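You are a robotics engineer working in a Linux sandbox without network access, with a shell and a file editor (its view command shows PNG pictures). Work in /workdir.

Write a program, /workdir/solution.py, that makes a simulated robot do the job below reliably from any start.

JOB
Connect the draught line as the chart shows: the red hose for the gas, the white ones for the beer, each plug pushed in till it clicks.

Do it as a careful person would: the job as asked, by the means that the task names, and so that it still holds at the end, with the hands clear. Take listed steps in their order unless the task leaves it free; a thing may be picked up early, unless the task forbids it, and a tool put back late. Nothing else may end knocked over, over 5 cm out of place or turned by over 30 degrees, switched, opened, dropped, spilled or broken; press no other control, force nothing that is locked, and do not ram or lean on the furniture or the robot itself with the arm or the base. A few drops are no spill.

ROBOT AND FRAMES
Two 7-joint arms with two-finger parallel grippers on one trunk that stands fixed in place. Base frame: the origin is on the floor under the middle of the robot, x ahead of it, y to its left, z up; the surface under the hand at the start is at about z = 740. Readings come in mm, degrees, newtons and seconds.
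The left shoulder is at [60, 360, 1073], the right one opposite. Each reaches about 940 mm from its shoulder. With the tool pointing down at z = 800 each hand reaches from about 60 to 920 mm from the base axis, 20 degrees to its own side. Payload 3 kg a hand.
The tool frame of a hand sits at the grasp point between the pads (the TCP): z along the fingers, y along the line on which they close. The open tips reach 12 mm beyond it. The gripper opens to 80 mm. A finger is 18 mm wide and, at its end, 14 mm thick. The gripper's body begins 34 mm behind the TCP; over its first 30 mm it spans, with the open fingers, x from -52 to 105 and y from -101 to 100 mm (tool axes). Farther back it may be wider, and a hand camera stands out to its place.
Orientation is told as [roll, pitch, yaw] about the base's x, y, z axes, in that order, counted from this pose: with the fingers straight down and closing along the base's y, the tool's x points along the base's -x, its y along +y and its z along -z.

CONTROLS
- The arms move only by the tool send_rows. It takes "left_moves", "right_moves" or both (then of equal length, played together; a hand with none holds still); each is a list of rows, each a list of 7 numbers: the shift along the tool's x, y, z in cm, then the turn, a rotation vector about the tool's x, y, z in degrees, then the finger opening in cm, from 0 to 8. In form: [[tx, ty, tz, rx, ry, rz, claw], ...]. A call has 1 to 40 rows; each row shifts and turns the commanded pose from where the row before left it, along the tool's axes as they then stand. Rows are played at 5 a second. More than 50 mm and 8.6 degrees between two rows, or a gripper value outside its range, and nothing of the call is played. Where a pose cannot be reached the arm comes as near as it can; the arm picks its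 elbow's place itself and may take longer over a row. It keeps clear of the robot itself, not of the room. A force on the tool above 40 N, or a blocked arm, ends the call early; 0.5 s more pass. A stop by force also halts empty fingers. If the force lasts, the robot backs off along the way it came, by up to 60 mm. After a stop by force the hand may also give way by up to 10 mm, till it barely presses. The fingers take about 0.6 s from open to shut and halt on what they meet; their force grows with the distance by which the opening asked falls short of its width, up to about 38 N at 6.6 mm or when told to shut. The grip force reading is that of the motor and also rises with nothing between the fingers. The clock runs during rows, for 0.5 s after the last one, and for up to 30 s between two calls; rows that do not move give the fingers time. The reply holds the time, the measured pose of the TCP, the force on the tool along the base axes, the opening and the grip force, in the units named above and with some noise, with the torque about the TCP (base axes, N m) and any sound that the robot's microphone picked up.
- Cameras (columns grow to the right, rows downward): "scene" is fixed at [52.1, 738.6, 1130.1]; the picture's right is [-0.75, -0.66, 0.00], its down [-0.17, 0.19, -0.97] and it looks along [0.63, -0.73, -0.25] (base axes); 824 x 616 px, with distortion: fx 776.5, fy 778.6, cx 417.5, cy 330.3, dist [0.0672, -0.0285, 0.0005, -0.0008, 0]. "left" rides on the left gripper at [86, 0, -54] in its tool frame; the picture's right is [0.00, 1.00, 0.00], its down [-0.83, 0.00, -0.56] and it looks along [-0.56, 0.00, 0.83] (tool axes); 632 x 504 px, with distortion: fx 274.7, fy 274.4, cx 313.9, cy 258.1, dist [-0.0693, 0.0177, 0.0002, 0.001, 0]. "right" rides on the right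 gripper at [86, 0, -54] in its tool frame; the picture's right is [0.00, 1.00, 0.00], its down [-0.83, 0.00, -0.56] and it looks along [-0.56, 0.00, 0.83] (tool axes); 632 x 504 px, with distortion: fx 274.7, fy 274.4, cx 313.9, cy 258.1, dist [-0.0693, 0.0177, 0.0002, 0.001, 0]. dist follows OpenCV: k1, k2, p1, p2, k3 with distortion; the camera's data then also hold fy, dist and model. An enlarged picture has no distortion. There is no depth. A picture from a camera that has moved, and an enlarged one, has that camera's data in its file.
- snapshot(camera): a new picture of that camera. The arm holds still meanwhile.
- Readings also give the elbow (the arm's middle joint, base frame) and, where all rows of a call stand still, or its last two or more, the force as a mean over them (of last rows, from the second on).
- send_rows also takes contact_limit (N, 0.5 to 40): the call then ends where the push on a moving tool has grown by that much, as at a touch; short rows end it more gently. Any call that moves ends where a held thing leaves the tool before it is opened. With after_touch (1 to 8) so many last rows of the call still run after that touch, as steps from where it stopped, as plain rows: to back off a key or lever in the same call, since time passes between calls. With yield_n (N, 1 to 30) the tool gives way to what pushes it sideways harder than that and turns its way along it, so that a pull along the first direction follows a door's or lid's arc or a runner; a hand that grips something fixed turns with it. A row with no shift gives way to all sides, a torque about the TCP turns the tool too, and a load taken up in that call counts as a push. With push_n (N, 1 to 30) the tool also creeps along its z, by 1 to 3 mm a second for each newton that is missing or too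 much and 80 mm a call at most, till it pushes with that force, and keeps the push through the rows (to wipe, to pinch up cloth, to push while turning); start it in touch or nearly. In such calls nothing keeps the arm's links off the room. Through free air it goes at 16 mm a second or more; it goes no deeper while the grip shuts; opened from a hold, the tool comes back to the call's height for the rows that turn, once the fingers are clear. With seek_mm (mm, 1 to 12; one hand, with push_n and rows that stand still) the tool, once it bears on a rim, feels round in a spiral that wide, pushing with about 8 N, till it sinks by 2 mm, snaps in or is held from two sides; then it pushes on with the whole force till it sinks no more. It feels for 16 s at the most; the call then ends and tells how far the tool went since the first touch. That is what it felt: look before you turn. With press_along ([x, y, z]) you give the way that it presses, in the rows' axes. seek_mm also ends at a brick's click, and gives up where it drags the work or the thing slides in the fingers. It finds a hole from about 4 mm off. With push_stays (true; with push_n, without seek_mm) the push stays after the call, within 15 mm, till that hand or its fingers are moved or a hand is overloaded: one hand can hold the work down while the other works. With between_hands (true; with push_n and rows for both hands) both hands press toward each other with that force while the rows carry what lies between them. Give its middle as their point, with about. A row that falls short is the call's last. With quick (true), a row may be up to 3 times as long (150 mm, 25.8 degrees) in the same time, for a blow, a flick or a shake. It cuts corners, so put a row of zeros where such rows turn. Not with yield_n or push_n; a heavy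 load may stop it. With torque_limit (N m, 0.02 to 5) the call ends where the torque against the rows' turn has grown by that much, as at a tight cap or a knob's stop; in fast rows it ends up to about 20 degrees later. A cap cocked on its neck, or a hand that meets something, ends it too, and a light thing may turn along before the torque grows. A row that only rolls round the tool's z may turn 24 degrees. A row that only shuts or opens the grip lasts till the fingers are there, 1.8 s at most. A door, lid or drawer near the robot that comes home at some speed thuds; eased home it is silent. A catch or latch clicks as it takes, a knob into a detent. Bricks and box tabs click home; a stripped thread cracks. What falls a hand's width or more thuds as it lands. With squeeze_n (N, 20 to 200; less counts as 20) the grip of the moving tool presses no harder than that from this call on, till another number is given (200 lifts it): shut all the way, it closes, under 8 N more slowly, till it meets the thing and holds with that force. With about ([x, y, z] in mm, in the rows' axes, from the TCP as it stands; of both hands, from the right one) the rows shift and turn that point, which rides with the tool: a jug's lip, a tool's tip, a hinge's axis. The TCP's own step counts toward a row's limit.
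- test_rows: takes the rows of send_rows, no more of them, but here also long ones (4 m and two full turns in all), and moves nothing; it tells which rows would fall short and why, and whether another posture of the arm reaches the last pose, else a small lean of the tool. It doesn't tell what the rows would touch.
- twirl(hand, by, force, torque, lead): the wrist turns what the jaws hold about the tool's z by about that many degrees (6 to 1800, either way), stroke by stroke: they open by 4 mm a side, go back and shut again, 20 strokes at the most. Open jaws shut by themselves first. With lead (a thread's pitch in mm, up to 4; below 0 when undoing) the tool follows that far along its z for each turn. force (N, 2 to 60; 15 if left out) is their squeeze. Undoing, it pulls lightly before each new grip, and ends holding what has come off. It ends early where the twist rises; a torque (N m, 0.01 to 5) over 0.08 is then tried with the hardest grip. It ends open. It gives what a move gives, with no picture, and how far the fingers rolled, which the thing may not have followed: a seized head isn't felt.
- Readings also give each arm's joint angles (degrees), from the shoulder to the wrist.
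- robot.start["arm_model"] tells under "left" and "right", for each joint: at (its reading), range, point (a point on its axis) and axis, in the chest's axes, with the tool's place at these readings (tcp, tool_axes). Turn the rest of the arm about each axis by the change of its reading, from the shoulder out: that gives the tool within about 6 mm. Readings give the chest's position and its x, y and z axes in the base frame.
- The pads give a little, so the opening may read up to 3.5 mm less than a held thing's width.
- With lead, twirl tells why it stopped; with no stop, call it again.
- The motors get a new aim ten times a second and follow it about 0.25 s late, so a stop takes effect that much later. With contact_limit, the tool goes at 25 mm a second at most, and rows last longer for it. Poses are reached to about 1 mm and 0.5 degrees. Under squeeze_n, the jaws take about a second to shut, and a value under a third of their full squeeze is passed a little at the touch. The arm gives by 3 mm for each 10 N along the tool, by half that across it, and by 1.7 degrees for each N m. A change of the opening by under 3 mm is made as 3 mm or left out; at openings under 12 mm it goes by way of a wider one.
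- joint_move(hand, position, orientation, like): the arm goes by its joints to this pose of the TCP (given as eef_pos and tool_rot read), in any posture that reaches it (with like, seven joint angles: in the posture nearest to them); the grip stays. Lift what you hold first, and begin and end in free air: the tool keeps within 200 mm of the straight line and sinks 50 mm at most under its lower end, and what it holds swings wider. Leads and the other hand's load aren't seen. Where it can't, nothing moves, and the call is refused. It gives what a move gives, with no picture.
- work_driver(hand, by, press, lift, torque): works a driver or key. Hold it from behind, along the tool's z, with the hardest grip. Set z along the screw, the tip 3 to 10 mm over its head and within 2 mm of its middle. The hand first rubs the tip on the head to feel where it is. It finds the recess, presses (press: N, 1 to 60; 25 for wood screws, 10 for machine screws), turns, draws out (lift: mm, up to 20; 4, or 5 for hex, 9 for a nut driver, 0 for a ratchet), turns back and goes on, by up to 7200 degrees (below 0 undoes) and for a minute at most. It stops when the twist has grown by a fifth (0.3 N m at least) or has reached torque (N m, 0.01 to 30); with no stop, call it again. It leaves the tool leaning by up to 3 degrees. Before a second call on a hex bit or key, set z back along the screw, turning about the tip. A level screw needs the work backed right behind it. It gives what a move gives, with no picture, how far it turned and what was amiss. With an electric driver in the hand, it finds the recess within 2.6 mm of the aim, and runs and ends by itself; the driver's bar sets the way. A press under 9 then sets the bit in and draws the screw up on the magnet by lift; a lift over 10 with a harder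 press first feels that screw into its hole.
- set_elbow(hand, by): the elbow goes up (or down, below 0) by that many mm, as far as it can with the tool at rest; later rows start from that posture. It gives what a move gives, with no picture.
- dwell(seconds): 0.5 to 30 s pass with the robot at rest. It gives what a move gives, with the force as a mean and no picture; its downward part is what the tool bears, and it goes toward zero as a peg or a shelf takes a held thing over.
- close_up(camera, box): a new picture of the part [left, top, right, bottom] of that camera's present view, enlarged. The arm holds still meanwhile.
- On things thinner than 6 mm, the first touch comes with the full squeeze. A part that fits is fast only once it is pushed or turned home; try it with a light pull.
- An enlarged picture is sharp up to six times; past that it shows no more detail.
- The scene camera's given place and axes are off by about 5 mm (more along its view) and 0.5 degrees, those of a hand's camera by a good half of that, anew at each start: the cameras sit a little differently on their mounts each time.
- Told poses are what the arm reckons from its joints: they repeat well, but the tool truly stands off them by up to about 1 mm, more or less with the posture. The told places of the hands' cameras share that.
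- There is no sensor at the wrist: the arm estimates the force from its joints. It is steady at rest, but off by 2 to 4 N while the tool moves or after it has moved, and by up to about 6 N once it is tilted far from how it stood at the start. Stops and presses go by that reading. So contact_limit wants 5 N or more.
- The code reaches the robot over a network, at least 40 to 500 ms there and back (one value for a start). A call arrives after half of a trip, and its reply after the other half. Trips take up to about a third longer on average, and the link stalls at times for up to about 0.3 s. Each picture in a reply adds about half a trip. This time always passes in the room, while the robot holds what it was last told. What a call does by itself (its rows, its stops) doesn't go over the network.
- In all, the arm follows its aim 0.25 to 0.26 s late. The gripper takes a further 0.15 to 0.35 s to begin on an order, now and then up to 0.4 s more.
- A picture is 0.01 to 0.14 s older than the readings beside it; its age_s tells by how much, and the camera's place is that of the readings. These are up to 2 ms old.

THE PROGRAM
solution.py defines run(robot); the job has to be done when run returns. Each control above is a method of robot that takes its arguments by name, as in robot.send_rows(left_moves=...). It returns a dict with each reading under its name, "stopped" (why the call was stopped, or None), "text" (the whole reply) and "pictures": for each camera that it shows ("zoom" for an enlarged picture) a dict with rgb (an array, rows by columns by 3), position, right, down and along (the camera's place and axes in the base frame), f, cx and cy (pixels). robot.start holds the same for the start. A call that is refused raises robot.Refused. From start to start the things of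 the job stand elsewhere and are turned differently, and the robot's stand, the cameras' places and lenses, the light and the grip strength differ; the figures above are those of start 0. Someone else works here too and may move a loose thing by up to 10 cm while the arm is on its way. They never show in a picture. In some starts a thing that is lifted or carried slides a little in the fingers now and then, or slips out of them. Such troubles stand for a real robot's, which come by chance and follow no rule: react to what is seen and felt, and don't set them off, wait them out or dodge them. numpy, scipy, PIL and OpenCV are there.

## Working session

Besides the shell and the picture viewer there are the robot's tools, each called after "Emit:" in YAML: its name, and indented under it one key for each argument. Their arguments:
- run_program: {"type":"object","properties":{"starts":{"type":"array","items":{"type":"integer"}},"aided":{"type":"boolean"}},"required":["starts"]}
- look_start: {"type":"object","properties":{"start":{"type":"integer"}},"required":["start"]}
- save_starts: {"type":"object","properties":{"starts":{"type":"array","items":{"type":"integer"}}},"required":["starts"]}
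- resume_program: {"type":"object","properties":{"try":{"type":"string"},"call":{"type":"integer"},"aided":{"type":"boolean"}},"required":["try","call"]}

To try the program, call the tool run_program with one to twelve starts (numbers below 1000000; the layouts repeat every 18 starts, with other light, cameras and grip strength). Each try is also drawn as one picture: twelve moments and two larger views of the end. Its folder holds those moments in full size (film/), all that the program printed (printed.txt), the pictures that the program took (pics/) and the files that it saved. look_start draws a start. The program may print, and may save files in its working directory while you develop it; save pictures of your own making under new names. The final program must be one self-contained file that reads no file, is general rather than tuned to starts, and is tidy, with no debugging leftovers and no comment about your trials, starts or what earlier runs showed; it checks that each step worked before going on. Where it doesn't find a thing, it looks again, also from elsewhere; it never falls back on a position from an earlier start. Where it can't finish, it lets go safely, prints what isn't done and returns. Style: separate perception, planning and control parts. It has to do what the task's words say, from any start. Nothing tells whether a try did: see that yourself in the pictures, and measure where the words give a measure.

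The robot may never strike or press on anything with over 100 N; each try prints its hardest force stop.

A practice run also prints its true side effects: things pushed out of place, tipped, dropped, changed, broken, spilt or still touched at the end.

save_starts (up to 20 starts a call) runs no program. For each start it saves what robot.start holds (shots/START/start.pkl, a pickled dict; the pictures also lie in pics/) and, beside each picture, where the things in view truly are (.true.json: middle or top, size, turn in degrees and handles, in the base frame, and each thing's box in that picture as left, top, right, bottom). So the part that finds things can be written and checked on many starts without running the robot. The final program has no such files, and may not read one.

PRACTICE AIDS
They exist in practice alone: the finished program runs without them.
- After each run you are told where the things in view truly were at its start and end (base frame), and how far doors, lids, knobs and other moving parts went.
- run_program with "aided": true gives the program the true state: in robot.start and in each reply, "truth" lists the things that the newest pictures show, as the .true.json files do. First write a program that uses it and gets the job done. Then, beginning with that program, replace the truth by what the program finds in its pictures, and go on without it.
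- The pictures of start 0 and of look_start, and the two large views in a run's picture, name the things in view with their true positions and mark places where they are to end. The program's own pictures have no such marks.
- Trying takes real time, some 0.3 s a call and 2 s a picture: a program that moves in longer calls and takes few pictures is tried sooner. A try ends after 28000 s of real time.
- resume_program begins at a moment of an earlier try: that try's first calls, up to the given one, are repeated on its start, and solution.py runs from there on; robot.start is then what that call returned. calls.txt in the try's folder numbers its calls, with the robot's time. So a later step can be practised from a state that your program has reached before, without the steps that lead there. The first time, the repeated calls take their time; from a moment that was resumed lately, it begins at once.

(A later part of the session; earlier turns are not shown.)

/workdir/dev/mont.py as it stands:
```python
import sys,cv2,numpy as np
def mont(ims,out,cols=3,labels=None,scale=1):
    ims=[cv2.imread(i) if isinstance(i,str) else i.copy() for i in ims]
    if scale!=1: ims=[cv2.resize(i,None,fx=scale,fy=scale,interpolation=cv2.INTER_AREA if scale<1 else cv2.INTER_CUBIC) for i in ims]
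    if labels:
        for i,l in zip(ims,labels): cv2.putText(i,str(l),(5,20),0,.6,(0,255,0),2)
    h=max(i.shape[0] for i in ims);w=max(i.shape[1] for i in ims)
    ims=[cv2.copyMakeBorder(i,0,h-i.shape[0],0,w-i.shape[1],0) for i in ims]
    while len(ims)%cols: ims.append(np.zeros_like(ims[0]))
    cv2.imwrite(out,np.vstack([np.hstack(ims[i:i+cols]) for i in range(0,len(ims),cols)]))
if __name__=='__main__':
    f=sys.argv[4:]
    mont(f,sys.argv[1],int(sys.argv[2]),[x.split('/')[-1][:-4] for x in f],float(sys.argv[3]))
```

```bash
cd /workdir && sed -n 1,575p parts/20_perception.py | head -c 29000
```

```text
# ---------------------------------------------------------------------------------------------
# Perception
# ---------------------------------------------------------------------------------------------

def sample(image, uv):
    """Bilinear samples of a one-channel image at (column, row) places."""
    return ndimage.map_coordinates(image, [uv[..., 1], uv[..., 0]], order=1, mode="constant")


class View:
    """A hand camera's picture, placed by the tool's pose and the camera's mount on the tool."""

    def __init__(self, picture, tool_position, tool_axes, mount):
        self.picture, self.tool_position, self.tool_axes = picture, tool_position, tool_axes
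        self.rgb = picture["rgb"]
        self.focal = np.array([picture["f"], picture.get("fy", picture["f"])])
        self.centre = np.array([picture["cx"], picture["cy"]])
        self.dist = np.array(picture.get("dist", np.zeros(5)), float)
        self.place(mount)

    def place(self, mount):
        """`mount` holds the camera's place in the tool frame and a small turn off its told axes."""
        self.position = self.tool_position + self.tool_axes @ mount[:3]
        told = np.array([self.picture[k] for k in ("right", "down", "along")], float)
        turn = Rotation.from_rotvec(self.tool_axes @ mount[3:], degrees=True)
        self.axes = (turn * Rotation.from_matrix(told.T)).as_matrix().T

    def project(self, points):
        q = (np.asarray(points) - self.position) @ self.axes.T
        x, y = (np.clip(q[..., i] / np.maximum(q[..., 2], 1.0), -2.0, 2.0) for i in (0, 1))
        k1, k2, p1, p2, k3 = self.dist
        r2 = x * x + y * y
        radial = 1 + r2 * (k1 + r2 * (k2 + r2 * k3))
        return np.stack([x * radial + 2 * p1 * x * y + p2 * (r2 + 2 * x * x),
                         y * radial + 2 * p2 * x * y + p1 * (r2 + 2 * y * y)],
                        axis=-1) * self.focal + self.centre

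    def rays(self, uv):
        seen = ((np.reshape(uv, (-1, 2)) - self.centre) / self.focal)[:, None]
        flat = cv2.undistortPointsIter(seen, np.eye(3), self.dist, None, None, (3, 30, 1e-8))[:, 0]
        d = np.c_[flat, np.ones(len(flat))] @ self.axes
        return d / np.linalg.norm(d, axis=1, keepdims=True)

    def rectify(self, origin, column_step, row_step, size):
        """The picture laid out on a plane; black where the plane is out of view."""
        rows, columns = np.mgrid[:size[1], :size[0]]
        uv = self.project(origin + columns[..., None] * column_step + rows[..., None] * row_step)
        return cv2.remap(self.rgb, uv.astype(np.float32), None, cv2.INTER_LINEAR).astype(np.float32)


def slide_to_plane(eye, points, axis, value):
    """Where the lines from `eye` through `points` meet the plane on which that axis has `value`."""
    d = points - eye
    return eye + d * ((value - eye[..., axis]) / d[..., axis])[..., None]


# --- Sockets ---

def find_filter(view):
    """Rough (x, y) of the foot of the blue filter's front, or None."""
    image = cv2.GaussianBlur(view.rgb, (0, 0), 1.2).astype(float) + 4
    blue = (image[..., 2] > 1.3 * image[..., 0]) & (image[..., 2] > 1.1 * image[..., 1])
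    labels, count = ndimage.label(ndimage.binary_opening(blue, np.ones((5, 5))))
    if not count:
        return None
    rows, columns = np.nonzero(labels == 1 + np.bincount(labels.ravel())[1:].argmax())
    if len(rows) < 500:
        return None
    spots = slide_to_plane(view.position, view.position + view.rays(np.c_[columns, rows]), 2, BENCH_Z)
    front = np.percentile(spots[:, 0], 1)
    return np.array([front, np.median(spots[spots[:, 0] < front + 25, 1])])


def colour_name(rgb):
    red, green, blue = rgb + 4.0
    if blue > 1.25 * red:
        return "blue"
    if red > 1.3 * blue and red - blue > 16:
        return "red" if green - blue < 0.25 * (red - blue) else "wood"
    return "black"


def find_rings(view, face_x):
    """Pixel place and surrounding colour of each socket ring on an upright face near `face_x`."""
    scale, half = 0.5, 29
    radius = np.hypot(*np.mgrid[-half:half + 1, -half:half + 1]) * scale
    inner, outer = RING_RADII
    pattern = ramp(radius, inner - 0.25, inner + 0.25) * ramp(radius, outer + 0.25, outer - 0.25)
    origin = np.array([face_x, view.position[1] - 400, BENCH_Z + 130])
    image = view.rectify(origin, scale * Y, -scale * Z, (1600, 320))
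    match = cv2.matchTemplate(image.min(axis=2), cv2.GaussianBlur(np.float32(pattern), (0, 0), 1.3),
                              cv2.TM_CCOEFF_NORMED)
    peaks = (match == ndimage.maximum_filter(match, 41)) & (match > 0.66)
    rings = []
    for v, u in np.argwhere(peaks[1:-1, 1:-1]) + 1:
        patch = image[v:v + 2 * half + 1, u:u + 2 * half + 1]
        if not patch.max(axis=2).all():
            continue
        du, dv = ((c - a) / (2 * (2 * b - a - c)) for a, b, c in (match[v, u - 1:u + 2], match[v - 1:v + 2, u]))
        spot = origin + scale * ((u + du + half) * Y - (v + dv + half) * Z)
        rings.append((view.project(spot), np.median(patch[radius > outer + 2], axis=0)))
    return rings


def ring_rays(views, face_x):
    """One record for each ring in each view: (side, view, ray, colour round it)."""
    return [(side, view, view.rays(uv)[0], rgb)
            for side in views for view in views[side] for uv, rgb in find_rings(view, face_x)]


def meet_face(seen, face_x):
    eyes = np.array([view.position for _, view, _, _ in seen])
    return slide_to_plane(eyes, eyes + np.array([ray for _, _, ray, _ in seen]), 0, face_x)


def sweep_face(views, guess_x):
    """The x of the plane on which the rings of the several views fall together."""
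    seen = [s for offset in (-30, 0, 30) for s in ring_rays(views, guess_x + offset)]
    if len(seen) < 10:
        raise Trouble("no sockets in view")

    def agreement(x):
        spots = meet_face(seen, x)
        return np.exp(-((spots[:, None] - spots) ** 2).sum(axis=2) / 50).sum()
    return max(np.arange(guess_x - 80, guess_x + 80, 2.0), key=agreement)


def name_sockets(ys, colours):
    """Port names of sockets that are listed from left to right."""
    groups = [[0]]
    for i in range(1, len(ys)):
        if colours[i] == colours[i - 1] and ys[i - 1] - ys[i] < 80:
            groups[-1].append(i)
        else:
            groups.append([i])
    names = [name for g in groups for name in PORTS.get((colours[g[0]], len(g)), (None,) * len(g))]
    if sorted(filter(None, names)) != sorted(COLOUR_OF):
        raise Trouble("not every socket was found")
    return names


def measure_sockets(views, mounts, guess_x):
    """Fit the row of sockets and both camera mounts to the rings seen from several poses.

    Returns the sockets as each arm reckons them, {side: {port: place}}, and the mounts.
    """
    face_x = sweep_face(views, guess_x)
    seen = ring_rays(views, face_x)
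    spots = meet_face(seen, face_x)
    level = np.median(spots[:, 2])
    order = [i for i in np.argsort(-spots[:, 1]) if abs(spots[i, 2] - level) < 12]
    groups = np.split(order, 1 + np.flatnonzero(-np.diff(spots[order, 1]) > 14))
    groups = [g for g in groups if len(g) >= 3]
    ys = [np.median(spots[g, 1]) for g in groups]
    names = name_sockets(ys, [colour_name(np.median([seen[i][3] for i in g], axis=0)) for g in groups])

    sides = list(views)
    used = [seen[i] for g in groups for i in g]
    socket = np.concatenate([[k] * len(g) for k, g in enumerate(groups)])
    arm = np.array([sides.index(s[0]) for s in used])
    eyes = np.array([s[1].position for s in used])
    axes = np.array([s[1].tool_axes for s in used])
    rays = np.array([s[2] for s in used])
    spread = np.tile([3.0, 3.0, 3.0, 0.3, 0.3, 0.3, 0.8, 0.8, 0.8], len(sides))

    def unpack(p):
        row = np.c_[np.full(len(ys), p[0]), p[2:2 + len(ys)], np.full(len(ys), p[1])]
        per_arm = p[2 + len(ys):].reshape(len(sides), 9)
        return row[None] + per_arm[:, None, 6:], per_arm[:, :6]

    def residuals(p):
        places, change = unpack(p)
        shift, turn = (np.einsum("nij,nj->ni", axes, c) for c in (change[arm, :3], np.radians(change[arm, 3:])))
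        miss = np.cross(places[arm, socket] - eyes - shift, rays + np.cross(turn, rays))
        return np.r_[miss.ravel() / 0.5, p[2 + len(ys):] / spread]

    fit = optimize.least_squares(residuals, np.r_[face_x, level, ys, 0 * spread], loss="soft_l1")
    if np.median(np.abs(fit.fun)) > 1.5:
        raise Trouble("the views of the sockets disagree")
    places, change = unpack(fit.x)
    return ({side: {name: place for name, place in zip(names, row) if name} for side, row in zip(sides, places)},
            {side: mounts[side] + c for side, c in zip(sides, change)})


# --- The bench from above ---

@dataclass
class End:
    """One end of a hose: a plug that lies loose, or one that sits in the socket `port`."""
    centre: np.ndarray
    yaw: float
    port: str = None
    doubt: float = 0.0
    pitch: float = 0.0
    pinned: bool = False    # the hose's other half lies across this one

    @property
    def tail(self):
        return self.centre - PLUG_TAIL * heading(self.yaw)


@dataclass(eq=False)
class Hose:
    """A hose from the collar of ends[0] on; ends[1] is None where that plug was not seen."""
    colour: str
    ends: tuple
    points: np.ndarray
    certainty: float = 0.0
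    beneath: set = field(default_factory=set)   # the hoses that lie across this one

    @property
    def ports(self):
        return [end.port for end in self.ends if end and end.port]


def seated_end(port, place):
    return End(place - PLUG_HALF * X, 0.0, port)


def colour_maps(image, reach):
    """How white and how red each pixel is (0 to 1), in an image that is scaled to the mat's grey."""
    darkest = image.min(axis=2)
    ground = cv2.morphologyEx(cv2.blur(darkest, (3, 3)), cv2.MORPH_OPEN, np.ones((reach, reach), np.uint8))
    ground = np.clip(cv2.blur(ground, (reach, reach)), 0.6, 1.3)
    white = ramp(darkest / ground, 1.3, 1.7) * ramp(darkest / (image.max(axis=2) + 1e-3), 0.6, 0.72)
    red = ramp(image[..., 0] / (image[..., 1:].max(axis=2) + 0.1), 1.45, 1.95)
    return {"white": white, "red": red}


class BenchMap:
    """The bench in front of the appliances at 1 mm a pixel, from pictures that share one viewpoint."""
    LEVEL = BENCH_Z + 5
    DEPTH = 400

    def __init__(self, tiles, face_x, y_range):
        self.eye = tiles[0].position
        self.face_x = face_x
        self.origin = np.array([face_x - self.DEPTH, y_range[0], self.LEVEL])
        size = (int(y_range[1] - y_range[0]), self.DEPTH + 40)
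        total, weight = 0.0, 1e-6
        for tile in tiles:
            image = tile.rectify(self.origin, Y, X, size)
            inside = ndimage.binary_erosion(image.any(axis=2), iterations=2)
            mat = np.median(image[150:self.DEPTH - 20][inside[150:self.DEPTH - 20]], axis=0)
            share = ndimage.distance_transform_edt(inside)[..., None] ** 2
            total, weight = total + share * image / mat, weight + share
        self.image = np.float32(total / weight)
        self.shown = colour_maps(self.image, 31)
        self.maps = {colour: shown.copy() for colour, shown in self.shown.items()}
        for shown in self.maps.values():
            shown[self.DEPTH + 1:] = 0

    def pixel(self, points):
        return (slide_to_plane(self.eye, np.asarray(points), 2, self.LEVEL) - self.origin)[..., 1::-1]

    def point(self, uv, z):
        flat = self.origin + uv[..., :1] * Y + uv[..., 1:] * X
        return slide_to_plane(self.eye, flat, 2, z)

    def free_area(self):
        """(front x, right y, left y) of the bare mat; edges or other things bound it."""
        image = cv2.blur(self.image, (3, 3))
        grey = (image.min(axis=2) > 0.8 * image.max(axis=2)) & (image[..., 1] > 0.5)
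        free = (grey | (ndimage.maximum_filter(self.maps["red"], 7) > 0.5))[:self.DEPTH - 5]
        middle = free.shape[1] // 2

        def run_out(share, limit):
            stops = np.flatnonzero(ndimage.median_filter(share, 5) < limit)
            return stops[0] if len(stops) else len(share)
        front = len(free) - run_out(free[::-1, middle - 250:middle + 250].mean(axis=1), 0.7)
        share = free[front + 5:].mean(axis=0)
        right, left = middle - run_out(share[middle::-1], 0.6), middle + run_out(share[middle:], 0.8)
        return self.origin[0] + front, self.origin[1] + right, self.origin[1] + left

    def holds_plug(self, end, colour):
        """Whether a plug of that colour stands out of the socket, hard by the face."""
        body = end.centre + np.array([[u, v, 6.0] for u in (-10, -5, 0, 5) for v in (-4, 0, 4)])
        return sample(self.shown[colour], self.pixel(body)).mean() > 0.6

    def evidence(self, colour):
        """The map of one colour, undecided where a hose of the other one may hide it."""
        other = self.maps["red" if colour == "white" else "white"]
        return np.maximum(self.maps[colour], 0.62 * ndimage.maximum_filter(other, 3))


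def grid(us, vs):
    return np.array(list(itertools.product(us, vs)), float)


def find_plugs(bench, colour, seated):
    """Loose plugs of a colour, best first: a thick oblong with a hose at one end only."""
    own, shown = bench.maps[colour], bench.evidence(colour)
    body = grid(range(-10, 11, 4), range(-6, 7, 3))
    beside = np.r_[grid(range(-12, 13, 4), (-12.5, 12.5)), grid((-18, -22, 18, 22), (-8, 8))]
    behind, ahead = grid((-19, -23, -27, -31, -35, -39), (0,)), grid((35, 38, 41), (0,))
    shape = ((1.0, shown, body), (-0.6, own, beside), (0.15, shown, behind), (-0.1, own, ahead))
    edges = ((1.0, shown, np.r_[grid(range(-12, 13, 3), (-7, 7)), grid((-12, 12), (-5, -6, 5, 6))]),
             (-1.0, own, np.r_[grid(range(-12, 13, 3), (-10, 10)), grid((-15.5, 15.5), (-6.5, -7.5, 6.5, 7.5))]))

    def best_yaws(pattern, spots, yaws):
        turns = [np.array([[np.sin(a), np.cos(a)], [np.cos(a), -np.sin(a)]]) for a in np.radians(yaws)]
        scores = np.array([sum(weight * sample(image, spots[:, None] + part @ turn).mean(axis=1)
                               for weight, image, part in pattern) for turn in turns])
        return scores.max(axis=0), yaws[scores.argmax(axis=0)]

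    spots = np.argwhere(cv2.blur(own, (11, 11))[::2, ::2] > 0.55)[:, ::-1] * 2.0
    scores, yaws = best_yaws(shape, spots, np.arange(0, 360, 7.5))
    taken = [bench.pixel(point) for end in seated for point in (end.centre, end.tail)]
    plugs = []
    for i in np.argsort(-scores):
        if scores[i] < 0.82 or len(plugs) == 8:
            break
        if all(np.linalg.norm(spots[i] - t) > 15 for t in taken):
            near = spots[i] + grid(range(-5, 6), range(-5, 6))
            fits, turns = best_yaws(edges, near, yaws[i] + np.arange(-10, 11, 2.0))
            plugs.append(End(bench.point(near[fits.argmax()], BENCH_Z + PLUG_RADIUS), wrap(turns[fits.argmax()]),
                             doubt=1.0 - float(ramp(scores[i], 0.85, 1.03))))
            taken += [spots[i], bench.pixel(plugs[-1].tail + 6 * heading(plugs[-1].yaw))]
    return plugs


def follow(shown, start, angle, goals, outside):
    """Beam search along a hose in the map.

    `goals` are (pixel, angle) at which it may end. Returns {goal index: [(cost, pixels)]};
    the index None stands for running off the mat.
    """
    step = 4.0
    turns = np.radians(np.arange(-21, 22, 3.5))
    place, angle, cost = start[None], np.array([angle]), np.zeros(1)
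    history, arrivals = [], {}
    for n in range(1, int(1.2 * HOSE_LENGTH / step)):
        parent = np.repeat(np.arange(len(place)), len(turns))
        turn = np.tile(turns, len(place))
        angle = angle[parent] + turn
        ahead = np.c_[np.cos(angle), np.sin(angle)]
        across = ahead[:, ::-1] * [-1, 1]
        place = place[parent] + step * ahead
        far_left, left, middle, right, far_right = (sample(shown, place + k * across) for k in (-5, -1.8, 0, 1.8, 5))
        cost = (cost[parent] + 3.0 * (1 - (left + middle + right) / 3) ** 2
                + 0.15 * np.minimum(far_left, far_right) + (4.0 if n > 2 else 1.0) * turn ** 2)
        order = np.argsort(cost)
        order = order[cost[order] < min(cost[order[0]] + 14, 45)]
        if not len(order):
            break
        cell = np.round(np.c_[place[order] / 1.3, angle[order] / 0.12]).astype(int) @ [1 << 24, 1 << 12, 1]
        order = order[np.sort(np.unique(cell, return_index=True)[1])]
        region = np.round(place[order] / 8).astype(int) @ [1 << 12, 1]
        by_region = np.argsort(region, kind="stable")
        rank = np.arange(len(order)) - np.searchsorted(region[by_region], region[by_region])
        order = order[np.sort(by_region[rank < 20])][:400]
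        place, angle, cost = place[order], angle[order], cost[order]
        history.append((place, parent[order]))
        for k, (goal, goal_angle) in enumerate(goals):
            total = cost + ((place - goal) ** 2).sum(axis=1) / 8 + 8 * (1 - np.cos(angle - goal_angle))
            i = total.argmin()
            if total[i] - cost[i] < 6:
                arrivals.setdefault(k, []).append((total[i], n, i))
        off = np.flatnonzero(outside(place))
        if len(off):
            arrivals.setdefault(None, []).append((cost[off[0]], n, off[0]))

    def path(n, i):
        pixels = []
        for places, parents in history[n - 1::-1]:
            pixels.append(places[i])
            i = parents[i]
        return np.array(pixels + [start])[::-1]
    return {k: [(c, path(n, i)) for c, n, i in found] for k, found in arrivals.items()}


def lift_trace(bench, pixels, first, last):
    """The trace in space: a loose hose lies on the bench, and a stiff one slopes down from a socket."""
    s = arc_lengths(pixels)
    z = np.full(len(s), BENCH_Z + HOSE_RADIUS)
    for end, distance in ((first, s), (last, s[-1] - s)):
        if end:
            reach = DROOP if end.port else 50.0
            rise = end.centre[2] - BENCH_Z - HOSE_RADIUS
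            z = np.maximum(z, BENCH_Z + HOSE_RADIUS + rise * np.cos(np.pi / 2 * ramp(distance, 0, reach)) ** 2)
    return bench.point(pixels, z)


def pairings(free, links):
    """Every way of choosing links among the ends `free` that uses no end twice."""
    if not free:
        yield ()
        return
    first, rest = free[0], free[1:]
    yield from pairings(rest, links)
    for other in (None,) + rest:
        if (first, other) in links:
            for more in pairings(tuple(k for k in rest if k != other), links):
                yield ((first, other),) + more


def trace_hoses(bench, colour, ends, area, known):
    """Join the ends into hoses that are smooth, of the right length and cover what is seen.

    `known` are the hoses of the last look: plugs that have not moved likely keep their mates.
    """
    front, right, _ = area
    shown = bench.evidence(colour)
    goals = []
    for end in ends:
        tail, centre = bench.pixel([end.tail, end.centre])
        goals.append((tail, np.arctan2(*(centre - tail)[::-1])))

    def outside(uv):
        return (uv[:, 0] < right - bench.origin[1] - 2) | (uv[:, 1] < front - bench.origin[0] - 2)

    def unmoved(end):
        return next((k for k, hose in enumerate(known) for old in hose.ends if old and hose.colour == colour
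                     and np.linalg.norm(old.centre - end.centre) < 6 and abs(wrap(old.yaw - end.yaw)) < 20), None)

    links = {}
    for i, (tail, angle) in enumerate(goals):
        for j, found in follow(shown, tail, angle + np.pi, goals, outside).items():
            if j == i:
                continue
            key = (i, j) if j is None or i < j else (j, i)
            for cost, pixels in found:
                points = lift_trace(bench, pixels, ends[i], None if j is None else ends[j])
                excess = arc_lengths(points)[-1] - HOSE_LENGTH
                if j is None:
                    cost += 14 + max(excess, 0) / 4 - 0.02 * len(pixels)
                else:
                    cost += min((excess / 9) ** 2, abs(excess) / 3, 12 if outside(pixels).sum() > 5 else np.inf)
                    if ends[i].port and ends[j].port:
                        cost += -4 if MATE_OF[ends[i].port] == ends[j].port else 8
                    elif unmoved(ends[i]) is not None and unmoved(ends[j]) is not None:
                        cost += -4 if unmoved(ends[i]) == unmoved(ends[j]) else 4
                if cost < links.get(key, (np.inf,))[0]:
                    links[key] = (cost, pixels, points if key[0] == i else points[::-1])

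    marks = np.argwhere(ndimage.binary_erosion(bench.maps[colour] > 0.6)[::2, ::2])[:, ::-1] * 2.0
    for end in ends:
        axis = bench.pixel(end.centre + np.outer(np.arange(-20, 31, 5), heading(end.yaw)))
        marks = marks[cKDTree(axis).query(marks)[0] > 11]
    covers = {key: cKDTree(link[1]).query(marks)[0] < 4.5 for key, link in links.items()}

    def total(choice):
        used = {k for key in choice for k in key}
        times = np.sum([covers[key] for key in choice], axis=0)
        return (sum(links[key][0] for key in choice) - 0.12 * (times > 0).sum() + 0.03 * (times > 1).sum()
                + sum(25 * (1 - end.doubt) for k, end in enumerate(ends) if k not in used))

    count = sum(row[0] == colour for row in CHART)
    ranked = sorted(((total(c), c) for c in pairings(tuple(range(len(ends))), links)
                     if sum(1 if j is not None else 0.5 for _, j in c) <= count), key=lambda r: r[0])
    lowest, best = ranked[0]
    return [Hose(colour, (ends[i], None if j is None else ends[j]), links[i, j][2],
                 next(cost for cost, c in ranked if (i, j) not in c) - lowest) for i, j in best]


def centre_line(bench, hose):
    """Pixels along the middle of a hose and its plugs, 1 mm apart."""
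    first, last = ([end.centre + PLUG_HALF * heading(end.yaw)] if end else [] for end in hose.ends)
    pixels = bench.pixel([*first, *hose.points, *last])
    return along_curve(pixels, np.arange(0, arc_lengths(pixels)[-1], 1.0))


def roughness(bench, pixels):
    """How much the colour changes along a line; where hoses cross, the upper one is the smoother."""
    across = np.gradient(pixels, axis=0)[:, ::-1] * [1, -1]
    shades = [np.mean([sample(bench.image[..., c], pixels + k * across) for k in (-1, 0, 1)], axis=0) for c in range(3)]
    return np.abs(np.diff(np.log(np.add(shades, 0.1)))).sum()


def note_crossings(bench, hoses):
    """Find out what lies on top wherever a hose crosses another one or itself."""
    lines = {hose: centre_line(bench, hose) for hose in hoses}
    for first, second in itertools.combinations_with_replacement(hoses, 2):
        ours, theirs = lines[first], lines[second]
        if first is second:
            ours, theirs = ours[:len(ours) // 2 - 15], ours[len(ours) // 2 + 15:]
        if min(len(ours), len(theirs)) < 2:
            continue
        gaps = cKDTree(theirs).query(ours)[0]
        for (stretch,) in ndimage.find_objects(ndimage.label(gaps < 7)[0]):
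            crossing = theirs[cKDTree(ours[stretch]).query(theirs)[0] < 7]
            if gaps[stretch].min() > 2 or min(len(ours[stretch]), len(crossing)) < 2:
                continue
            first_on_top = roughness(bench, ours[stretch]) < roughness(bench, crossing)
            if first is not second:
                lower, upper = (second, first) if first_on_top else (first, second)
                lower.beneath.add(upper)
            elif first.ends[int(first_on_top)]:
                first.ends[int(first_on_top)].pinned = True


def find_strays(bench, hoses, area):
    """Points of hose or plug on the bench that belong to no trace."""
    seen = ndimage.binary_erosion(np.maximum(*bench.maps.values()) > 0.6)
    pixels = np.argwhere(seen[::3, ::3])[:, ::-1] * 3.0
    for hose in hoses:
        pixels = pixels[cKDTree(centre_line(bench, hose)).query(pixels)[0] > 18]
    points = bench.point(pixels, BENCH_Z + HOSE_RADIUS)
    front, right, left = area
    return points[(points[:, 0] > front + 5) & (points[:, 0] < bench.face_x - 20)
                  & (points[:, 1] > right + 5) & (points[:, 1] < left - 8)]


# --- From close by ---

def close_map(view, colour):
    """How white or how red each pixel of a close view is, on a scale on which shade is a mere offset."""
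    image = np.log(cv2.GaussianBlur(view.rgb, (0, 0), 1.0).astype(np.float32) + 6)
    return image[..., 0] - image[..., 1:].max(axis=2) if colour == "red" else image.min(axis=2)


def stands_out(image, inside, outside):
    """How clearly (0 to 1) the pixels `inside` stand out from those `outside`."""
    return np.tanh(np.maximum(sample(image, inside) - sample(image, outside), 0) / 0.22)


def find_stretch(view, colour, place, yaw):
    """How far to the left of `place` a stretch of hose with that yaw runs, and how clearly (0 to 1)."""
    image, shifts = close_map(view, colour), np.arange(-14, 14.1, 1.0)
    points = place + np.outer(np.linspace(-9, 9, 7), heading(yaw)) + shifts[:, None, None] * heading(yaw + 90)
    scores = np.min([stands_out(image, view.project(points + side * 1.5), view.project(points + side * 8))
                     for side in (heading(yaw + 90), heading(yaw - 90))], axis=0).mean(axis=1)
    best = np.argmax(ndimage.uniform_filter1d(scores, 3) - np.abs(shifts) / 100)
    return shifts[best], scores[best]


def plug_outline(view, centre, yaw, pitch):
    """Points on the outline of a lying plug's body in a view, and steps of 1 mm outward from them.

    The rear end is left out: it is in its own shade.
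    """
    corner = np.radians(22.5 + 45.0 * np.arange(8))[:, None]
    ahead, left, up = Rotation.from_euler("ZY", [yaw, -pitch], degrees=True).as_matrix().T
    rim = PLUG_RADIUS / np.cos(np.pi / 8) * (np.cos(corner) * left + np.sin(corner) * up)
    corners = view.project(centre + np.r_[rim + PLUG_HALF * ahead, rim - PLUG_HALF * ahead])
    first = cv2.convexHull(np.float32(corners), returnPoints=False)[:, 0]
    second = np.roll(first, -1)
    lit = (first < 8) | (second < 8)
    start, edge = corners[first[lit]], corners[second[lit]] - corners[first[lit]]
    length = np.linalg.norm(edge, axis=1)
    at = np.linspace(0, length.sum(), 90, endpoint=False)
    k = np.searchsorted(np.cumsum(length), at, side="right")
    direction = edge[k] / length[k, None]
    points = start[k] + (at - np.cumsum(length)[k] + length[k])[:, None] * direction
    return points, direction[:, ::-1] * [1, -1] * view.focal[0] / ((centre - view.position) @ view.axes[2])


def fit_plug(views, colour, guess, search):
    """Fit a plug's outline to close views, from a guess that is within `search` mm.

    Returns the plug and the weakest contrast (0 to 1) along its outline in a view.
    """
    maps = [close_map(view, colour) for view in views]
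    in_space = len(views) > 1
    frame = np.array([heading(guess.yaw), heading(guess.yaw + 90), Z * in_space])

    def contrasts(p, widths):
        out = []
        for view, image in zip(views, maps):
            points, outward = plug_outline(view, guess.centre + p[:3] @ frame, guess.yaw + p[3], p[4] * in_space)
            steps = np.multiply.outer(widths, outward)
            out.append(stands_out(image, points - steps, points + steps).mean())
        return np.array(out)

    def cost(p, widths):
        return 0.0005 * p[2] ** 2 + 0.0001 * p[4] ** 2 - contrasts(p, widths).mean()

    offsets = np.arange(-search, search + 0.1, 2.0)
    p = min((np.array([u, v, 0.0, 0.0, 0.0]) for u in offsets for v in offsets), key=lambda p: cost(p, (1.5, 3.0)))
    for widths, size in (((1.0, 2.0, 3.0), 2.0), ((0.4, 0.9), 0.6)):
        simplex = np.r_[[p], p + size * np.diag([1, 1, 0.5, 3, 2])]
        p = optimize.minimize(cost, p, args=(widths,), method="Nelder-Mead",
                              options=dict(initial_simplex=simplex, xatol=0.05, fatol=1e-4)).x
    return End(guess.centre + p[:3] @ frame, guess.yaw + p[3], pitch=p[4]), contrasts(p, (1.0, 2.0)).min()
```

```bash
cd /workdir && for f in build.sh wrap.py plan.py ex.py t22.py land.py show2.py base.py t15.py; do echo "=== $f"; cat dev/$f; done; ls runs | tail -30
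```

```text
=== build.sh
cd /workdir; cat parts/*.py > solution.py; for f in "$@"; do cat dev/$f.py >> solution.py; done; python3 -c "import ast;ast.parse(open('solution.py').read())"
=== wrap.py


# ===== dev wrapper =====
import pickle, time, traceback, builtins
np.set_printoptions(precision=1, suppress=True, linewidth=200)
LOG = open('log.txt', 'w'); REC = []
def log(*a): LOG.write(' '.join(map(str, a)) + '\n'); LOG.flush()
def print(*a): log('PRINT', *a); builtins.print(*a) if not str(a[0]).startswith('Trying') else None
_note = Hand.note
def note(self, r):
    _note(self, r)
    extra = [l for l in r['text'].split('\n') if not l.startswith(('t:', 'left_', 'right_', 'chest', 'left joints', 'right joints'))]
    log('  ', r.get('t'), self.side[0], self.position, r[self.side + '_tool_rot'], 'F', r[self.side + '_force'], 'w', self.width, 'J', [int(a) for a in r[self.side + '_joint angles']], *extra)
Hand.note = note
_BM = BenchMap.__init__
def bm(self, tiles, *a):
    _BM(self, tiles, *a); REC.append(('bench', [(t.picture, t.tool_position, t.tool_axes) for t in tiles], a))
BenchMap.__init__ = bm
_survey = Job.survey
def survey(self, **k):
    _survey(self, **k); s = self.scene
    REC.append(('scene', dict(sockets=s.sockets, area=s.area, taken=s.taken, mount=self.hand.mount, plugged=list(self.clicked), strays=s.strays, beneath=[[s.hoses.index(u) for u in h.beneath] for h in s.hoses], hoses=[(h.colour, [e and vars(e) for e in h.ends], h.points, h.certainty) for h in s.hoses])))
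    log('SCENE', s.taken, [(h.colour[0], h.ports, int(arc_lengths(h.points)[-1]), int(h.certainty), h.ends[1] is not None, [s.hoses.index(u) for u in h.beneath]) for h in s.hoses], 'strays', len(s.strays))
Job.survey = survey
_co = Job.carry_out
def co(self, m):
    g = m.grip; rec = dict(hose=[h is m.hose for h in self.scene.hoses].index(True), grip=vars(g), controls=m.controls, cost=m.cost, outcome=m.outcome, ok=False)
    REC.append(('move', rec)); log('MOVE', g.kind, m.hose.colour, g.side, g.port, 'link', g.link, g.start, 'cost %.2f %.2f' % (m.cost, g.cost), m.controls[3])
    _co(self, m); rec['ok'] = True
Job.carry_out = co
_fp = fit_plug
def fit_plug(views, colour, guess, search):
    p, q = _fp(views, colour, guess, search); REC.append(('fit', [(v.picture, v.tool_position, v.tool_axes) for v in views[-1:]], colour, vars(guess), vars(p), q)); log('   FIT', p.centre, round(p.yaw, 1), 'from', guess.centre, round(guess.yaw, 1), 'q %.2f' % q); return p, q
_fs = find_stretch
def find_stretch(view, colour, place, yaw):
    r = _fs(view, colour, place, yaw); log('   STRETCH', place, r); REC.append(('stretch', (view.picture, view.tool_position, view.tool_axes), colour, place, yaw)); return r
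_ir = Hand.in_reach
def ir(self, *p):
    r = _ir(self, *p); log('   TEST', len(p), r); return r
Hand.in_reach = ir
MOST_MOVES = 26
_run = run
def run(robot):
    t0 = time.process_time()
    try: _run(robot)
    except Exception: log(traceback.format_exc()); builtins.print(traceback.format_exc()[-600:])
    pickle.dump(dict(start={k: v for k, v in robot.start.items() if k != 'pictures'}, rec=REC), open('rec.pkl', 'wb'))
    builtins.print(''.join(dict(insert='I',pull='p',hoist='h',rake='r')[r[1]['grip']['kind']] + ('' if r[1]['ok'] else '!') for r in REC if r[0] == 'move'), 'cpu', int(time.process_time() - t0))
=== plan.py
# re-perceive and re-plan recorded scenes:  plan.py run:k run:k ...
__name__='x';exec(open('/workdir/dev/show.py').read())
def perceive(o,prev=None):
    b=bench_of(o);s=o['scene'];seated=[seated_end(p,s.sockets[p]) for p in s.taken];H=[]
    for colour in("red","white"):
        ends=[e for e in seated if COLOUR_OF[e.port]==colour]+find_plugs(b,colour,seated)
        H+=trace_hoses(b,colour,ends,s.area,prev.hoses if prev else [])
    note_crossings(b,H);return b,Scene(s.sockets,s.area,H,s.taken,find_strays(b,H,s.area))
def replan(a,seed=0):
    run,k=a.split(':');k=int(k);st,O=load('runs/'+run);arms={s:Arm(st,s) for s in('left','right')}
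    b,sc=perceive(O[k],O[k-1]['scene'] if k else None);t=time.time()
    m=choose_move(sc,arms,[],Counter(),np.random.default_rng(seed))
    print(a,'beneath',[[sc.hoses.index(u) for u in h.beneath] for h in sc.hoses],'strays',len(sc.strays),m and (m.grip.kind,sc.hoses.index(m.hose),m.grip.tilt,m.grip.opening,round(m.cost,1)),'%.0fs'%(time.time()-t))
    im=draw(b,sc.hoses,[e for h in sc.hoses for e in h.ends if e],sc.area)
    for u in b.pixel(sc.strays).astype(int).tolist() if len(sc.strays) else (): cv2.circle(im,u,2,(0,128,255),-1)
    if m: im[:60]=0;draw_move(b,im,m);im[40:70]=im[5:35]
    cv2.putText(im,a,(560,62),0,.6,(0,255,255),2);return im[40:]
if sys.argv[0].endswith('plan.py'):
    ims=[replan(a) for a in sys.argv[1:]];n=len(ims);mont(ims,'view/m.png',2 if n<=4 else 3,scale=1 if n<=4 else .7)
def breakdown(P,m):
    g=m.grip;G=[g];pl,ax,yw=path_poses(m.controls[None],[g.tilt],[g.roll],LIFT[g.kind])
    ch,c=P.hoisted(G,m.controls[None,3],1.0) if g.kind==HOIST else P.dragged(G,pl,yw,1.0)
    d=dict(grip=g.cost,hand=P.hand_cost(G,pl,ax,yw)[0],hose=c[0],peril=P.peril(ch)[0],outlook=np.ravel(P.outlook(G,ch))[0])
    if g.kind!=INSERT and type(P) is Planner: d['sequel']=P.sequel_cost(m)
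    return '%s %s L%s %.1f: '%(g.kind,g.port or '',g.link,m.cost)+' '.join('%s %.1f'%kv for kv in d.items())
def explain(a):
    run,k=a.split(':');k=int(k);st,O=load('runs/'+run);arms={s:Arm(st,s) for s in('left','right')}
    b,sc=perceive(O[k],O[k-1]['scene'] if k else None);print(a)
    for h,line,delay in open_tasks(sc):
        f=[float('%.1f'%fencing(sc,line,chain_of(o))) for o in sc.hoses if o is not h and not o.ports]
        print(' hose',sc.hoses.index(h),line,delay,'fence',f)
        if sum(f)+delay>16: continue
        P=Planner(sc,h,line,arms,[],np.random.default_rng(0))
        for m in P.insertions()+P.shifts()[::3]: print('    ',breakdown(P,m))
=== ex.py
exec(open('/workdir/dev/plan.py').read())
for a in sys.argv[1:]: explain(a)
=== t22.py
exec(open('/workdir/dev/plan.py').read())
for a in sys.argv[1:]:
    run,k=a.split(':');k=int(k);st,O=load('runs/'+run);arms={s:Arm(st,s) for s in('left','right')};sc=O[k]['scene']
    h,line,_=min(open_tasks(sc),key=lambda t:t[2]);P=Planner(sc,h,line,arms,[],np.random.default_rng(0))
    for m in P.insertions():
        g=m.grip;G=[g]*3;pl,ax,yw=path_poses(np.array([m.controls]*3),[g.tilt]*3,[g.roll]*3,60.)
        H,ly,ts=P.simulate(G,pl,yw,np.array([1,.6,1.6]));H=np.r_[np.broadcast_to(P.chain,H[:1].shape),H]
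        print(a,breakdown(P,m),'| shove',P.shove_cost(H,ly),'short',ts,'kink',np.abs(np.diff(link_yaws(H[::4]))).max(axis=(0,2)),'cov',P.covered(P.chain),'cert',int(h.certainty))
        for other,distance in P.movable.items():
            gaps=distance(H);steps=np.diff(H,axis=0);meets=(gaps[1:]<np.minimum(gaps[:-1],12))&ly
            sh=(steps*np.logical_or.accumulate(meets)[...,None]).sum(0)[0];print('   ',other.colour,[(k,sh[k].astype(int).tolist()) for k in range(23) if sh[k].any()],[sc.inside(e.centre) for e in other.ends])
=== land.py
__name__='x';exec(open('/workdir/dev/show.py').read())
im=np.zeros((330,420,3),np.uint8);ALL=[]
for run in sys.argv[1:]:
    st,O=load(run)
    for k,(o,n) in enumerate(zip(O,O[1:])):
        m=o['move']
        if not m or not o['ok'] or m.grip.kind!=HOIST: continue
        g=m.grip;want=plug_poses(m.outcome,g.link)
        c=[(np.linalg.norm(e.centre[:2]-want[:2]),h,i) for h in n['scene'].hoses if None not in h.ends for i,e in enumerate(h.ends)]
        d,h,i=min(c,key=lambda c:c[0]);ch=chain_of(h)[::-1 if i else 1]
        sign=np.sign(np.diff(link_yaws(from_tip(m.outcome,g.link)[::-1])).sum())
        rel=lambda c:np.c_[(c-want[:2])@heading(want[2])[:2],-sign*(c-want[:2])@heading(want[2]+90)[:2]]
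        r=rel(ch);old=chain_of(m.hose);ALL.append(r)
        print(run[9:],k,h.colour,'tilt',int(g.tilt),'flip',int(abs(wrap(m.controls[3,2]-want[2]))>90),'turned',int(m.controls[3,2]-m.controls[0,2]),'held',plug_poses(r,0),'free',plug_poses(r,21),'was wide',int(np.linalg.norm(plug_poses(old,0)[:2]-plug_poses(old,21)[:2])),'apex',r[11])
        cv2.polylines(im,[np.int32(r+[300,60])],False,(60,60,255) if h.colour=='red' else (255,255,255))
cv2.polylines(im,[np.int32(rel(m.outcome)+[300,60])],False,(0,255,0),2)
cv2.imwrite('view/m.png',cv2.resize(im,None,fx=1.6,fy=1.6));pickle.dump(ALL,open('/tmp/land.pkl','wb'))
=== show2.py
# compact montage: show2.py run k k k ... (or a-b)
__name__='x';exec(open('/workdir/dev/show.py').read())
st,O=load('runs/'+sys.argv[1]);K=[]
for a in sys.argv[2:]: K+=list(range(int(a.split('-')[0]),int(a.split('-')[-1])+1))
ims=[]
for k in K:
    if k>=len(O): continue
    o=O[k];b=bench_of(o);s=o['scene'];im=draw(b,s.hoses,[e for h in s.hoses for e in h.ends if e],s.area).copy()
    for u in b.pixel(s.strays).astype(int).tolist() if len(s.strays) else (): cv2.circle(im,u,2,(0,128,255),-1)
    if o['move']: im[:60]=0;draw_move(b,im,o['move']);im[60:90]=im[5:35]
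    cv2.putText(im,'%d %s %s'%(k,'' if o.get('ok',True) else 'FAIL',''.join('%d<%d '%(i,s.hoses.index(u)) for i,h in enumerate(s.hoses) for u in h.beneath)),(430,84),0,.7,(0,255,255),2)
    ims.append(im[60:425,30:])
n=len(ims);mont(ims,'view/m.png',2 if n<=4 else 3,scale=1 if n<=4 else .66)
=== base.py
import numpy as np, cv2, pickle
LOG=open('log.txt','w')
def print(*a): LOG.write(' '.join(map(str,a))+'\n');LOG.flush()
from scipy.spatial.transform import Rotation as Rot
np.set_printoptions(precision=1,suppress=True)
R0=np.diag([-1.,1,-1])
def rot_of(rpy): return Rot.from_euler('xyz',rpy,degrees=True).as_matrix()@R0
def rpy_of(R): return Rot.from_matrix(R@R0.T).as_euler('xyz',degrees=True)
def grip_rot(yaw,tilt,roll=0): return Rot.from_euler('ZXY',[yaw,roll,-tilt],degrees=True).as_matrix()@R0
class Arm:
    def __init__(s,robot,side,shared):
        s.robot=robot;s.side=side;s.sh=shared;s.claw=shared['last'][side+'_grip_width']/10
        s.claw=min(8.0,s.claw) if s.claw>3 else 0
        s.cp=s.p;s.cR=s.R
    @property
    def p(s): return np.array(s.sh['last'][s.side+'_eef_pos'],float)
    @property
    def R(s): return rot_of(s.sh['last'][s.side+'_tool_rot'])
    def rows(s,p,R,step=40,turn=8,claw=None):
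        p0=s.cp; Ra=s.cR
        rv=Rot.from_matrix(Ra.T@R).as_rotvec()
        n=int(max(1,np.ceil(np.linalg.norm(p-p0)/step),np.ceil(np.degrees(np.linalg.norm(rv))/turn)))
        out=[];Rc=Ra
        for i in range(n):
            out.append([*(Rc.T@(p-p0)/n/10),*np.degrees(rv/n),s.claw if claw is None else claw])
            Rc=Rc@Rot.from_rotvec(rv/n).as_matrix()
        return [[float(v) for v in r] for r in out]
    def send(s,rows,**k):
        r=s.robot.send_rows(**{s.side+'_moves':rows},**k)
        s.sh['last']=r; s.claw=rows[-1][6]
        for w in rows:
            s.cp=s.cp+s.cR@np.array(w[:3])*10; s.cR=s.cR@Rot.from_rotvec(np.radians(w[3:6])).as_matrix()
        if r['stopped'] or np.linalg.norm(s.cp-s.p)>3 or 'push_n' in k: s.cp=s.p;s.cR=s.R
        extra=[l for l in r['text'].split('\n') if not l.startswith(('t:','left_','right_','chest','left joints','right joints'))]
        print(s.side,s.p,r[s.side+'_tool_rot'],'J',[int(a) for a in r[s.side+'_joint angles']],'F',r[s.side+'_force'],'w',r[s.side+'_grip_width'],'t',r['t'],extra)
        return r
    def go(s,p,rpy,claw=None,step=40,turn=8,**k):
        R=rot_of(rpy) if np.ndim(rpy)==1 else rpy
        rows=s.rows(np.array(p,float),R,claw=claw,step=step,turn=turn)
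        for i in range(0,len(rows),40): r=s.send(rows[i:i+40],**k)
        return r
    def jump(s,p,R):
        p=np.array(p,float)
        k=Kin(s.robot.start['arm_model'][s.side],np.array(s.robot.start['chest position']))
        sg=1 if s.side=='right' else -1
        az=sg*np.degrees(np.arctan2(p[1]-k.pt[0,1],p[0]-k.pt[0,0]));yaw=rpy_of(R)[2]
        q,e=k.ik(p,R,[az,10,0,120,0,50,az-sg*yaw])
        try:
            r=s.robot.joint_move(hand=s.side,position=[float(v) for v in p],orientation=[float(v) for v in rpy_of(R)],like=[float(v) for v in q])
        except s.robot.Refused as x:
            print('REFUSED',x,q,e);return s.go(p,R)
        s.sh['last']=r;s.cp=p;s.cR=R
        extra=[l for l in r['text'].split('\n') if not l.startswith(('t:','left_','right_','chest','left joints','right joints'))]
        print('jump',s.side,p,s.p,r[s.side+'_tool_rot'],q,round(e,1),r[s.side+'_joint angles'],r['t'],extra)
    def grip(s,w,n=1,**k): return s.send([[0,0,0,0,0,0,w]]*n,**k)
def keep(name,r):
    pickle.dump(r,open(name+'.pkl','wb'))
def plugs(r): return [(t['centre'],t['yaw'],t['tilt']) for t in r['truth'] if t['name']=='hose plug']
=== t15.py
exec(open('/workdir/dev/lib.py').read())
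ims=[]
for s in range(18):
    st=pickle.load(open('shots/%d/start.pkl'%s,'rb'));dx,dy=SH[s]
    tot=0;w=1e-6
    for side in('left','right'):
        p=st['pictures'][side];v=View(p,np.array(p['position'],float),np.eye(3),np.zeros(6))
        im=v.rectify(np.array([720+dx,400+dy,745.]),-1.5*Y,-1.5*X,(500,225))
        sh=ndimage.distance_transform_edt(im.any(axis=2))[...,None]**4
        tot=tot+sh*im;w=w+sh
    im=np.clip(tot/w*1.3,0,255).astype(np.uint8)[:,:,::-1].copy()
    cv2.putText(im,str(s),(5,22),0,.8,(0,255,255),2);ims.append(im)
mont(ims,'view/m.png',3)
006_start0
007_start1
007_start2
007_start3
008_start10
008_start11
008_start14
008_start17
008_start6
008_start7
009_start0
010_start0
010_start11
010_start6
010_start7
011_start0
011_start11
011_start6
011_start7
012_start6
013_start6
014_start6
015_start6
016_start6
017_start0
018_start21
018_start24
018_start25
018_start29
019_start21
```

```bash
cd /workdir && export OMP_NUM_THREADS=1 && cat dev/show.py dev/lib.py && python3 dev/land.py runs/018_start21 runs/018_start24 runs/018_start25 runs/018_start29 | cut -c1-170
```

```text
exec(open('/workdir/dev/lib.py').read())
def load(run):
    D=pickle.load(open(run+'/rec.pkl','rb'));out=[]
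    for r in D['rec']:
        if r[0]=='bench': out.append(dict(tiles=r[1],args=r[2],move=None))
        if r[0]=='scene':
            s=r[1];o=out[-1];o['raw']=s
            o['scene']=Scene(s['sockets'],s['area'],[Hose(c,tuple(e and End(**e) for e in E),p,ce) for c,E,p,ce in s['hoses']],s['taken'],s.get('strays',np.zeros((0,3))))
            for h,b in zip(o['scene'].hoses,s.get('beneath',())): h.beneath={o['scene'].hoses[i] for i in b}
        if r[0]=='move' and 'kind' in r[1]['grip']:
            m=r[1];o=out[-1];o['move']=Move(o['scene'].hoses[m['hose']],Grip(**m['grip']),m['controls'],m['cost'],m['outcome']);o['ok']=m['ok']
    return D['start'],[o for o in out if 'scene' in o]
def bench_of(o): return BenchMap([View(*t,o['raw']['mount']) for t in o['tiles']],*o['args'])
if __name__=='__main__':
    st,O=load(sys.argv[1]);ims=[]
    a,z=(int(sys.argv[2]),int(sys.argv[3])) if len(sys.argv)>2 else (0,99)
    for k,o in list(enumerate(O))[a:z]:
        b=bench_of(o);s=o['scene'];im=draw(b,s.hoses,[e for h in s.hoses for e in h.ends if e],s.area)
        im=im.copy()
        if o['move']:
            im[:60]=0;draw_move(b,im,o['move']);im[40:70]=im[5:35]
        cv2.putText(im,'%d %s'%(k,'' if o.get('ok',True) else 'FAILED'),(640,62),0,.7,(0,255,255),2)
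        ims.append(im[40:])
    n=len(ims);mont(ims,'view/m.png',2 if n<=6 else 3,scale=1 if n<=6 else .8)
import glob,pickle,sys,time,json,os
sys.path.insert(0,'/workdir/dev')
for _f in sorted(glob.glob('/workdir/parts/*.py')): exec(compile(open(_f).read(),_f,'exec'))
from mont import mont
np.set_printoptions(precision=1,suppress=True,linewidth=200)
SH={0:(0,0),1:(-50,-50),2:(0,50),3:(50,50),4:(0,-50),5:(100,100),6:(-50,50),7:(50,100),8:(50,-50),9:(100,0),10:(100,50),11:(100,-50),12:(50,50),13:(100,-50),14:(100,100),15:(100,50),16:(100,0),17:(-50,0)}
def draw(b,hoses,ends=(),area=None):
    im=np.clip(b.image[:,:,::-1]*85,0,255).astype(np.uint8).copy()
    cols=[(0,160,0),(255,60,0),(200,0,200),(0,200,255),(255,255,0),(0,100,255),(100,100,255)]
    for h,c in zip(hoses,cols):
        cv2.polylines(im,[np.int32(b.pixel(h.points).round())],False,c,1)
        u=b.pixel(h.points[len(h.points)//2]).astype(int)
        cv2.putText(im,'%d/%d'%(arc_lengths(h.points)[-1],h.certainty),(int(u[0])+4,int(u[1])-4),0,.45,(0,255,255))
    for e in ends:
        a,t=b.pixel([e.centre,e.centre+PLUG_TIP*heading(e.yaw)]).round().astype(int).tolist()
        cv2.line(im,a,t,(0,255,0),1);cv2.circle(im,a,3,(0,0,0) if e.doubt<.3 else (0,0,255),-1)
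    if area:
        f,r,l=area;p=b.pixel([[b.face_x,r,745],[f,r,745],[f,l,745],[b.face_x,l,745]]);cv2.polylines(im,[np.int32(p)],False,(0,255,0))
    return im
def draw_move(b,im,m):
    px=lambda P:np.int32(b.pixel(np.c_[P[:,:2],np.full(len(P),745.)]).round())
    g=m.grip;pl,ax,yw=path_poses(m.controls,g.tilt,g.roll,LIFT[g.kind])
    cv2.polylines(im,[px(np.r_[[g.start[:2]],pl[:,:2]])],False,(0,255,255) if g.port else (255,255,0),1)
    for p,y in list(zip(pl,yw))[3::7]+[(np.r_[g.start[:2],0],g.start[2])]:
        q=px(np.array([p,p+16*heading(y)]));cv2.arrowedLine(im,q[0].tolist(),q[1].tolist(),(0,255,255),1,tipLength=.4)
    cv2.polylines(im,[px(m.outcome)],False,(255,120,255),2)
    cv2.putText(im,'%s %s %.2f (%.2f)'%(g.side,g.port or g.kind,m.cost,g.cost),(10,25),0,.6,(0,255,0),2)
    return im
start21 0 white tilt 0 flip 1 turned 77 held [-1.   0.4  3.2] free [-29.5 128.4  31.2] was wide 55 apex [-225.6   15.5]
start21 1 red tilt 0 flip 0 turned 45 held [2.2 2.9 6.8] free [-39.1 131.4  38.8] was wide 55 apex [-224.4   -6.9]
start21 2 red tilt 0 flip 0 turned -9 held [1.5 1.9 1.6] free [-28.9 131.3  27.6] was wide 134 apex [-223.6   11.8]
start21 3 red tilt 0 flip 0 turned -1 held [-2.1  3.2  3.4] free [-40.8 140.4  33.4] was wide 132 apex [-225.8    7.9]
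start21 4 red tilt 0 flip 0 turned 10 held [-0.5  1.3  4.9] free [-48.4 155.2  42.4] was wide 142 apex [-228.7    4.4]
start21 5 red tilt 0 flip 0 turned -9 held [0.6 1.5 3.7] free [-43.1 153.6  41.2] was wide 161 apex [-226.6    7.4]
start21 7 white tilt 0 flip 0 turned -56 held [-1.   2.6  1.7] free [-44.1 131.9  39.7] was wide 92 apex [-231.5   -1.3]
start21 11 red tilt 0 flip 0 turned -13 held [0.4 1.6 1.8] free [-36.8 140.9  31.8] was wide 157 apex [-225.2    8.9]
start21 12 red tilt 0 flip 0 turned 13 held [1.9 0.9 3.5] free [-50.2 158.4  43. ] was wide 144 apex [-227.6    5.3]
start21 13 red tilt 0 flip 0 turned -19 held [-0.7 -0.5  2.6] free [-32.9 131.7  28.6] was wide 165 apex [-224.7    8.7]
start21 14 red tilt 0 flip 0 turned 3 held [0.7 1.1 3.6] free [-50.1 139.1  43.1] was wide 136 apex [-225.4  -12. ]
start21 22 red tilt 25 flip 0 turned 13 held [4.4 2.8 1.2] free [-28.1 137.5  29.2] was wide 48 apex [-225.    11.5]
start24 1 white tilt 0 flip 0 turned -96 held [ 0.2  2.5 -4.5] free [-21.9 113.7  23.5] was wide 104 apex [-214.4  -27.3]
start24 3 white tilt 0 flip 0 turned -172 held [4.9 0.7 4.1] free [ 4.5 87.7  9.6] was wide 169 apex [-219.5   33.2]
start25 0 white tilt 0 flip 0 turned -41 held [-1.6  4.7  1.9] free [-25.6 116.5  31.9] was wide 47 apex [-230.4   10.5]
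start25 4 red tilt 0 flip 0 turned 90 held [ 0.7  0.9 -0.3] free [ 9.3 67.6  5.7] was wide 125 apex [-217.6   44.7]
start29 0 white tilt 0 flip 0 turned -64 held [-0.9 -1.8  0.5] free [-1.9 98.4 15.5] was wide 48 apex [-225.9   37.9]
start29 3 red tilt 25 flip 0 turned 106 held [1.7 2.3 4.3] free [-18.4 103.9  23.3] was wide 56 apex [-218.     2.9]
start29 4 white tilt 0 flip 0 turned 190 held [3.4 0.5 2.1] free [-6.5 96.9 19.1] was wide 56 apex [-226.1   13.4]
```

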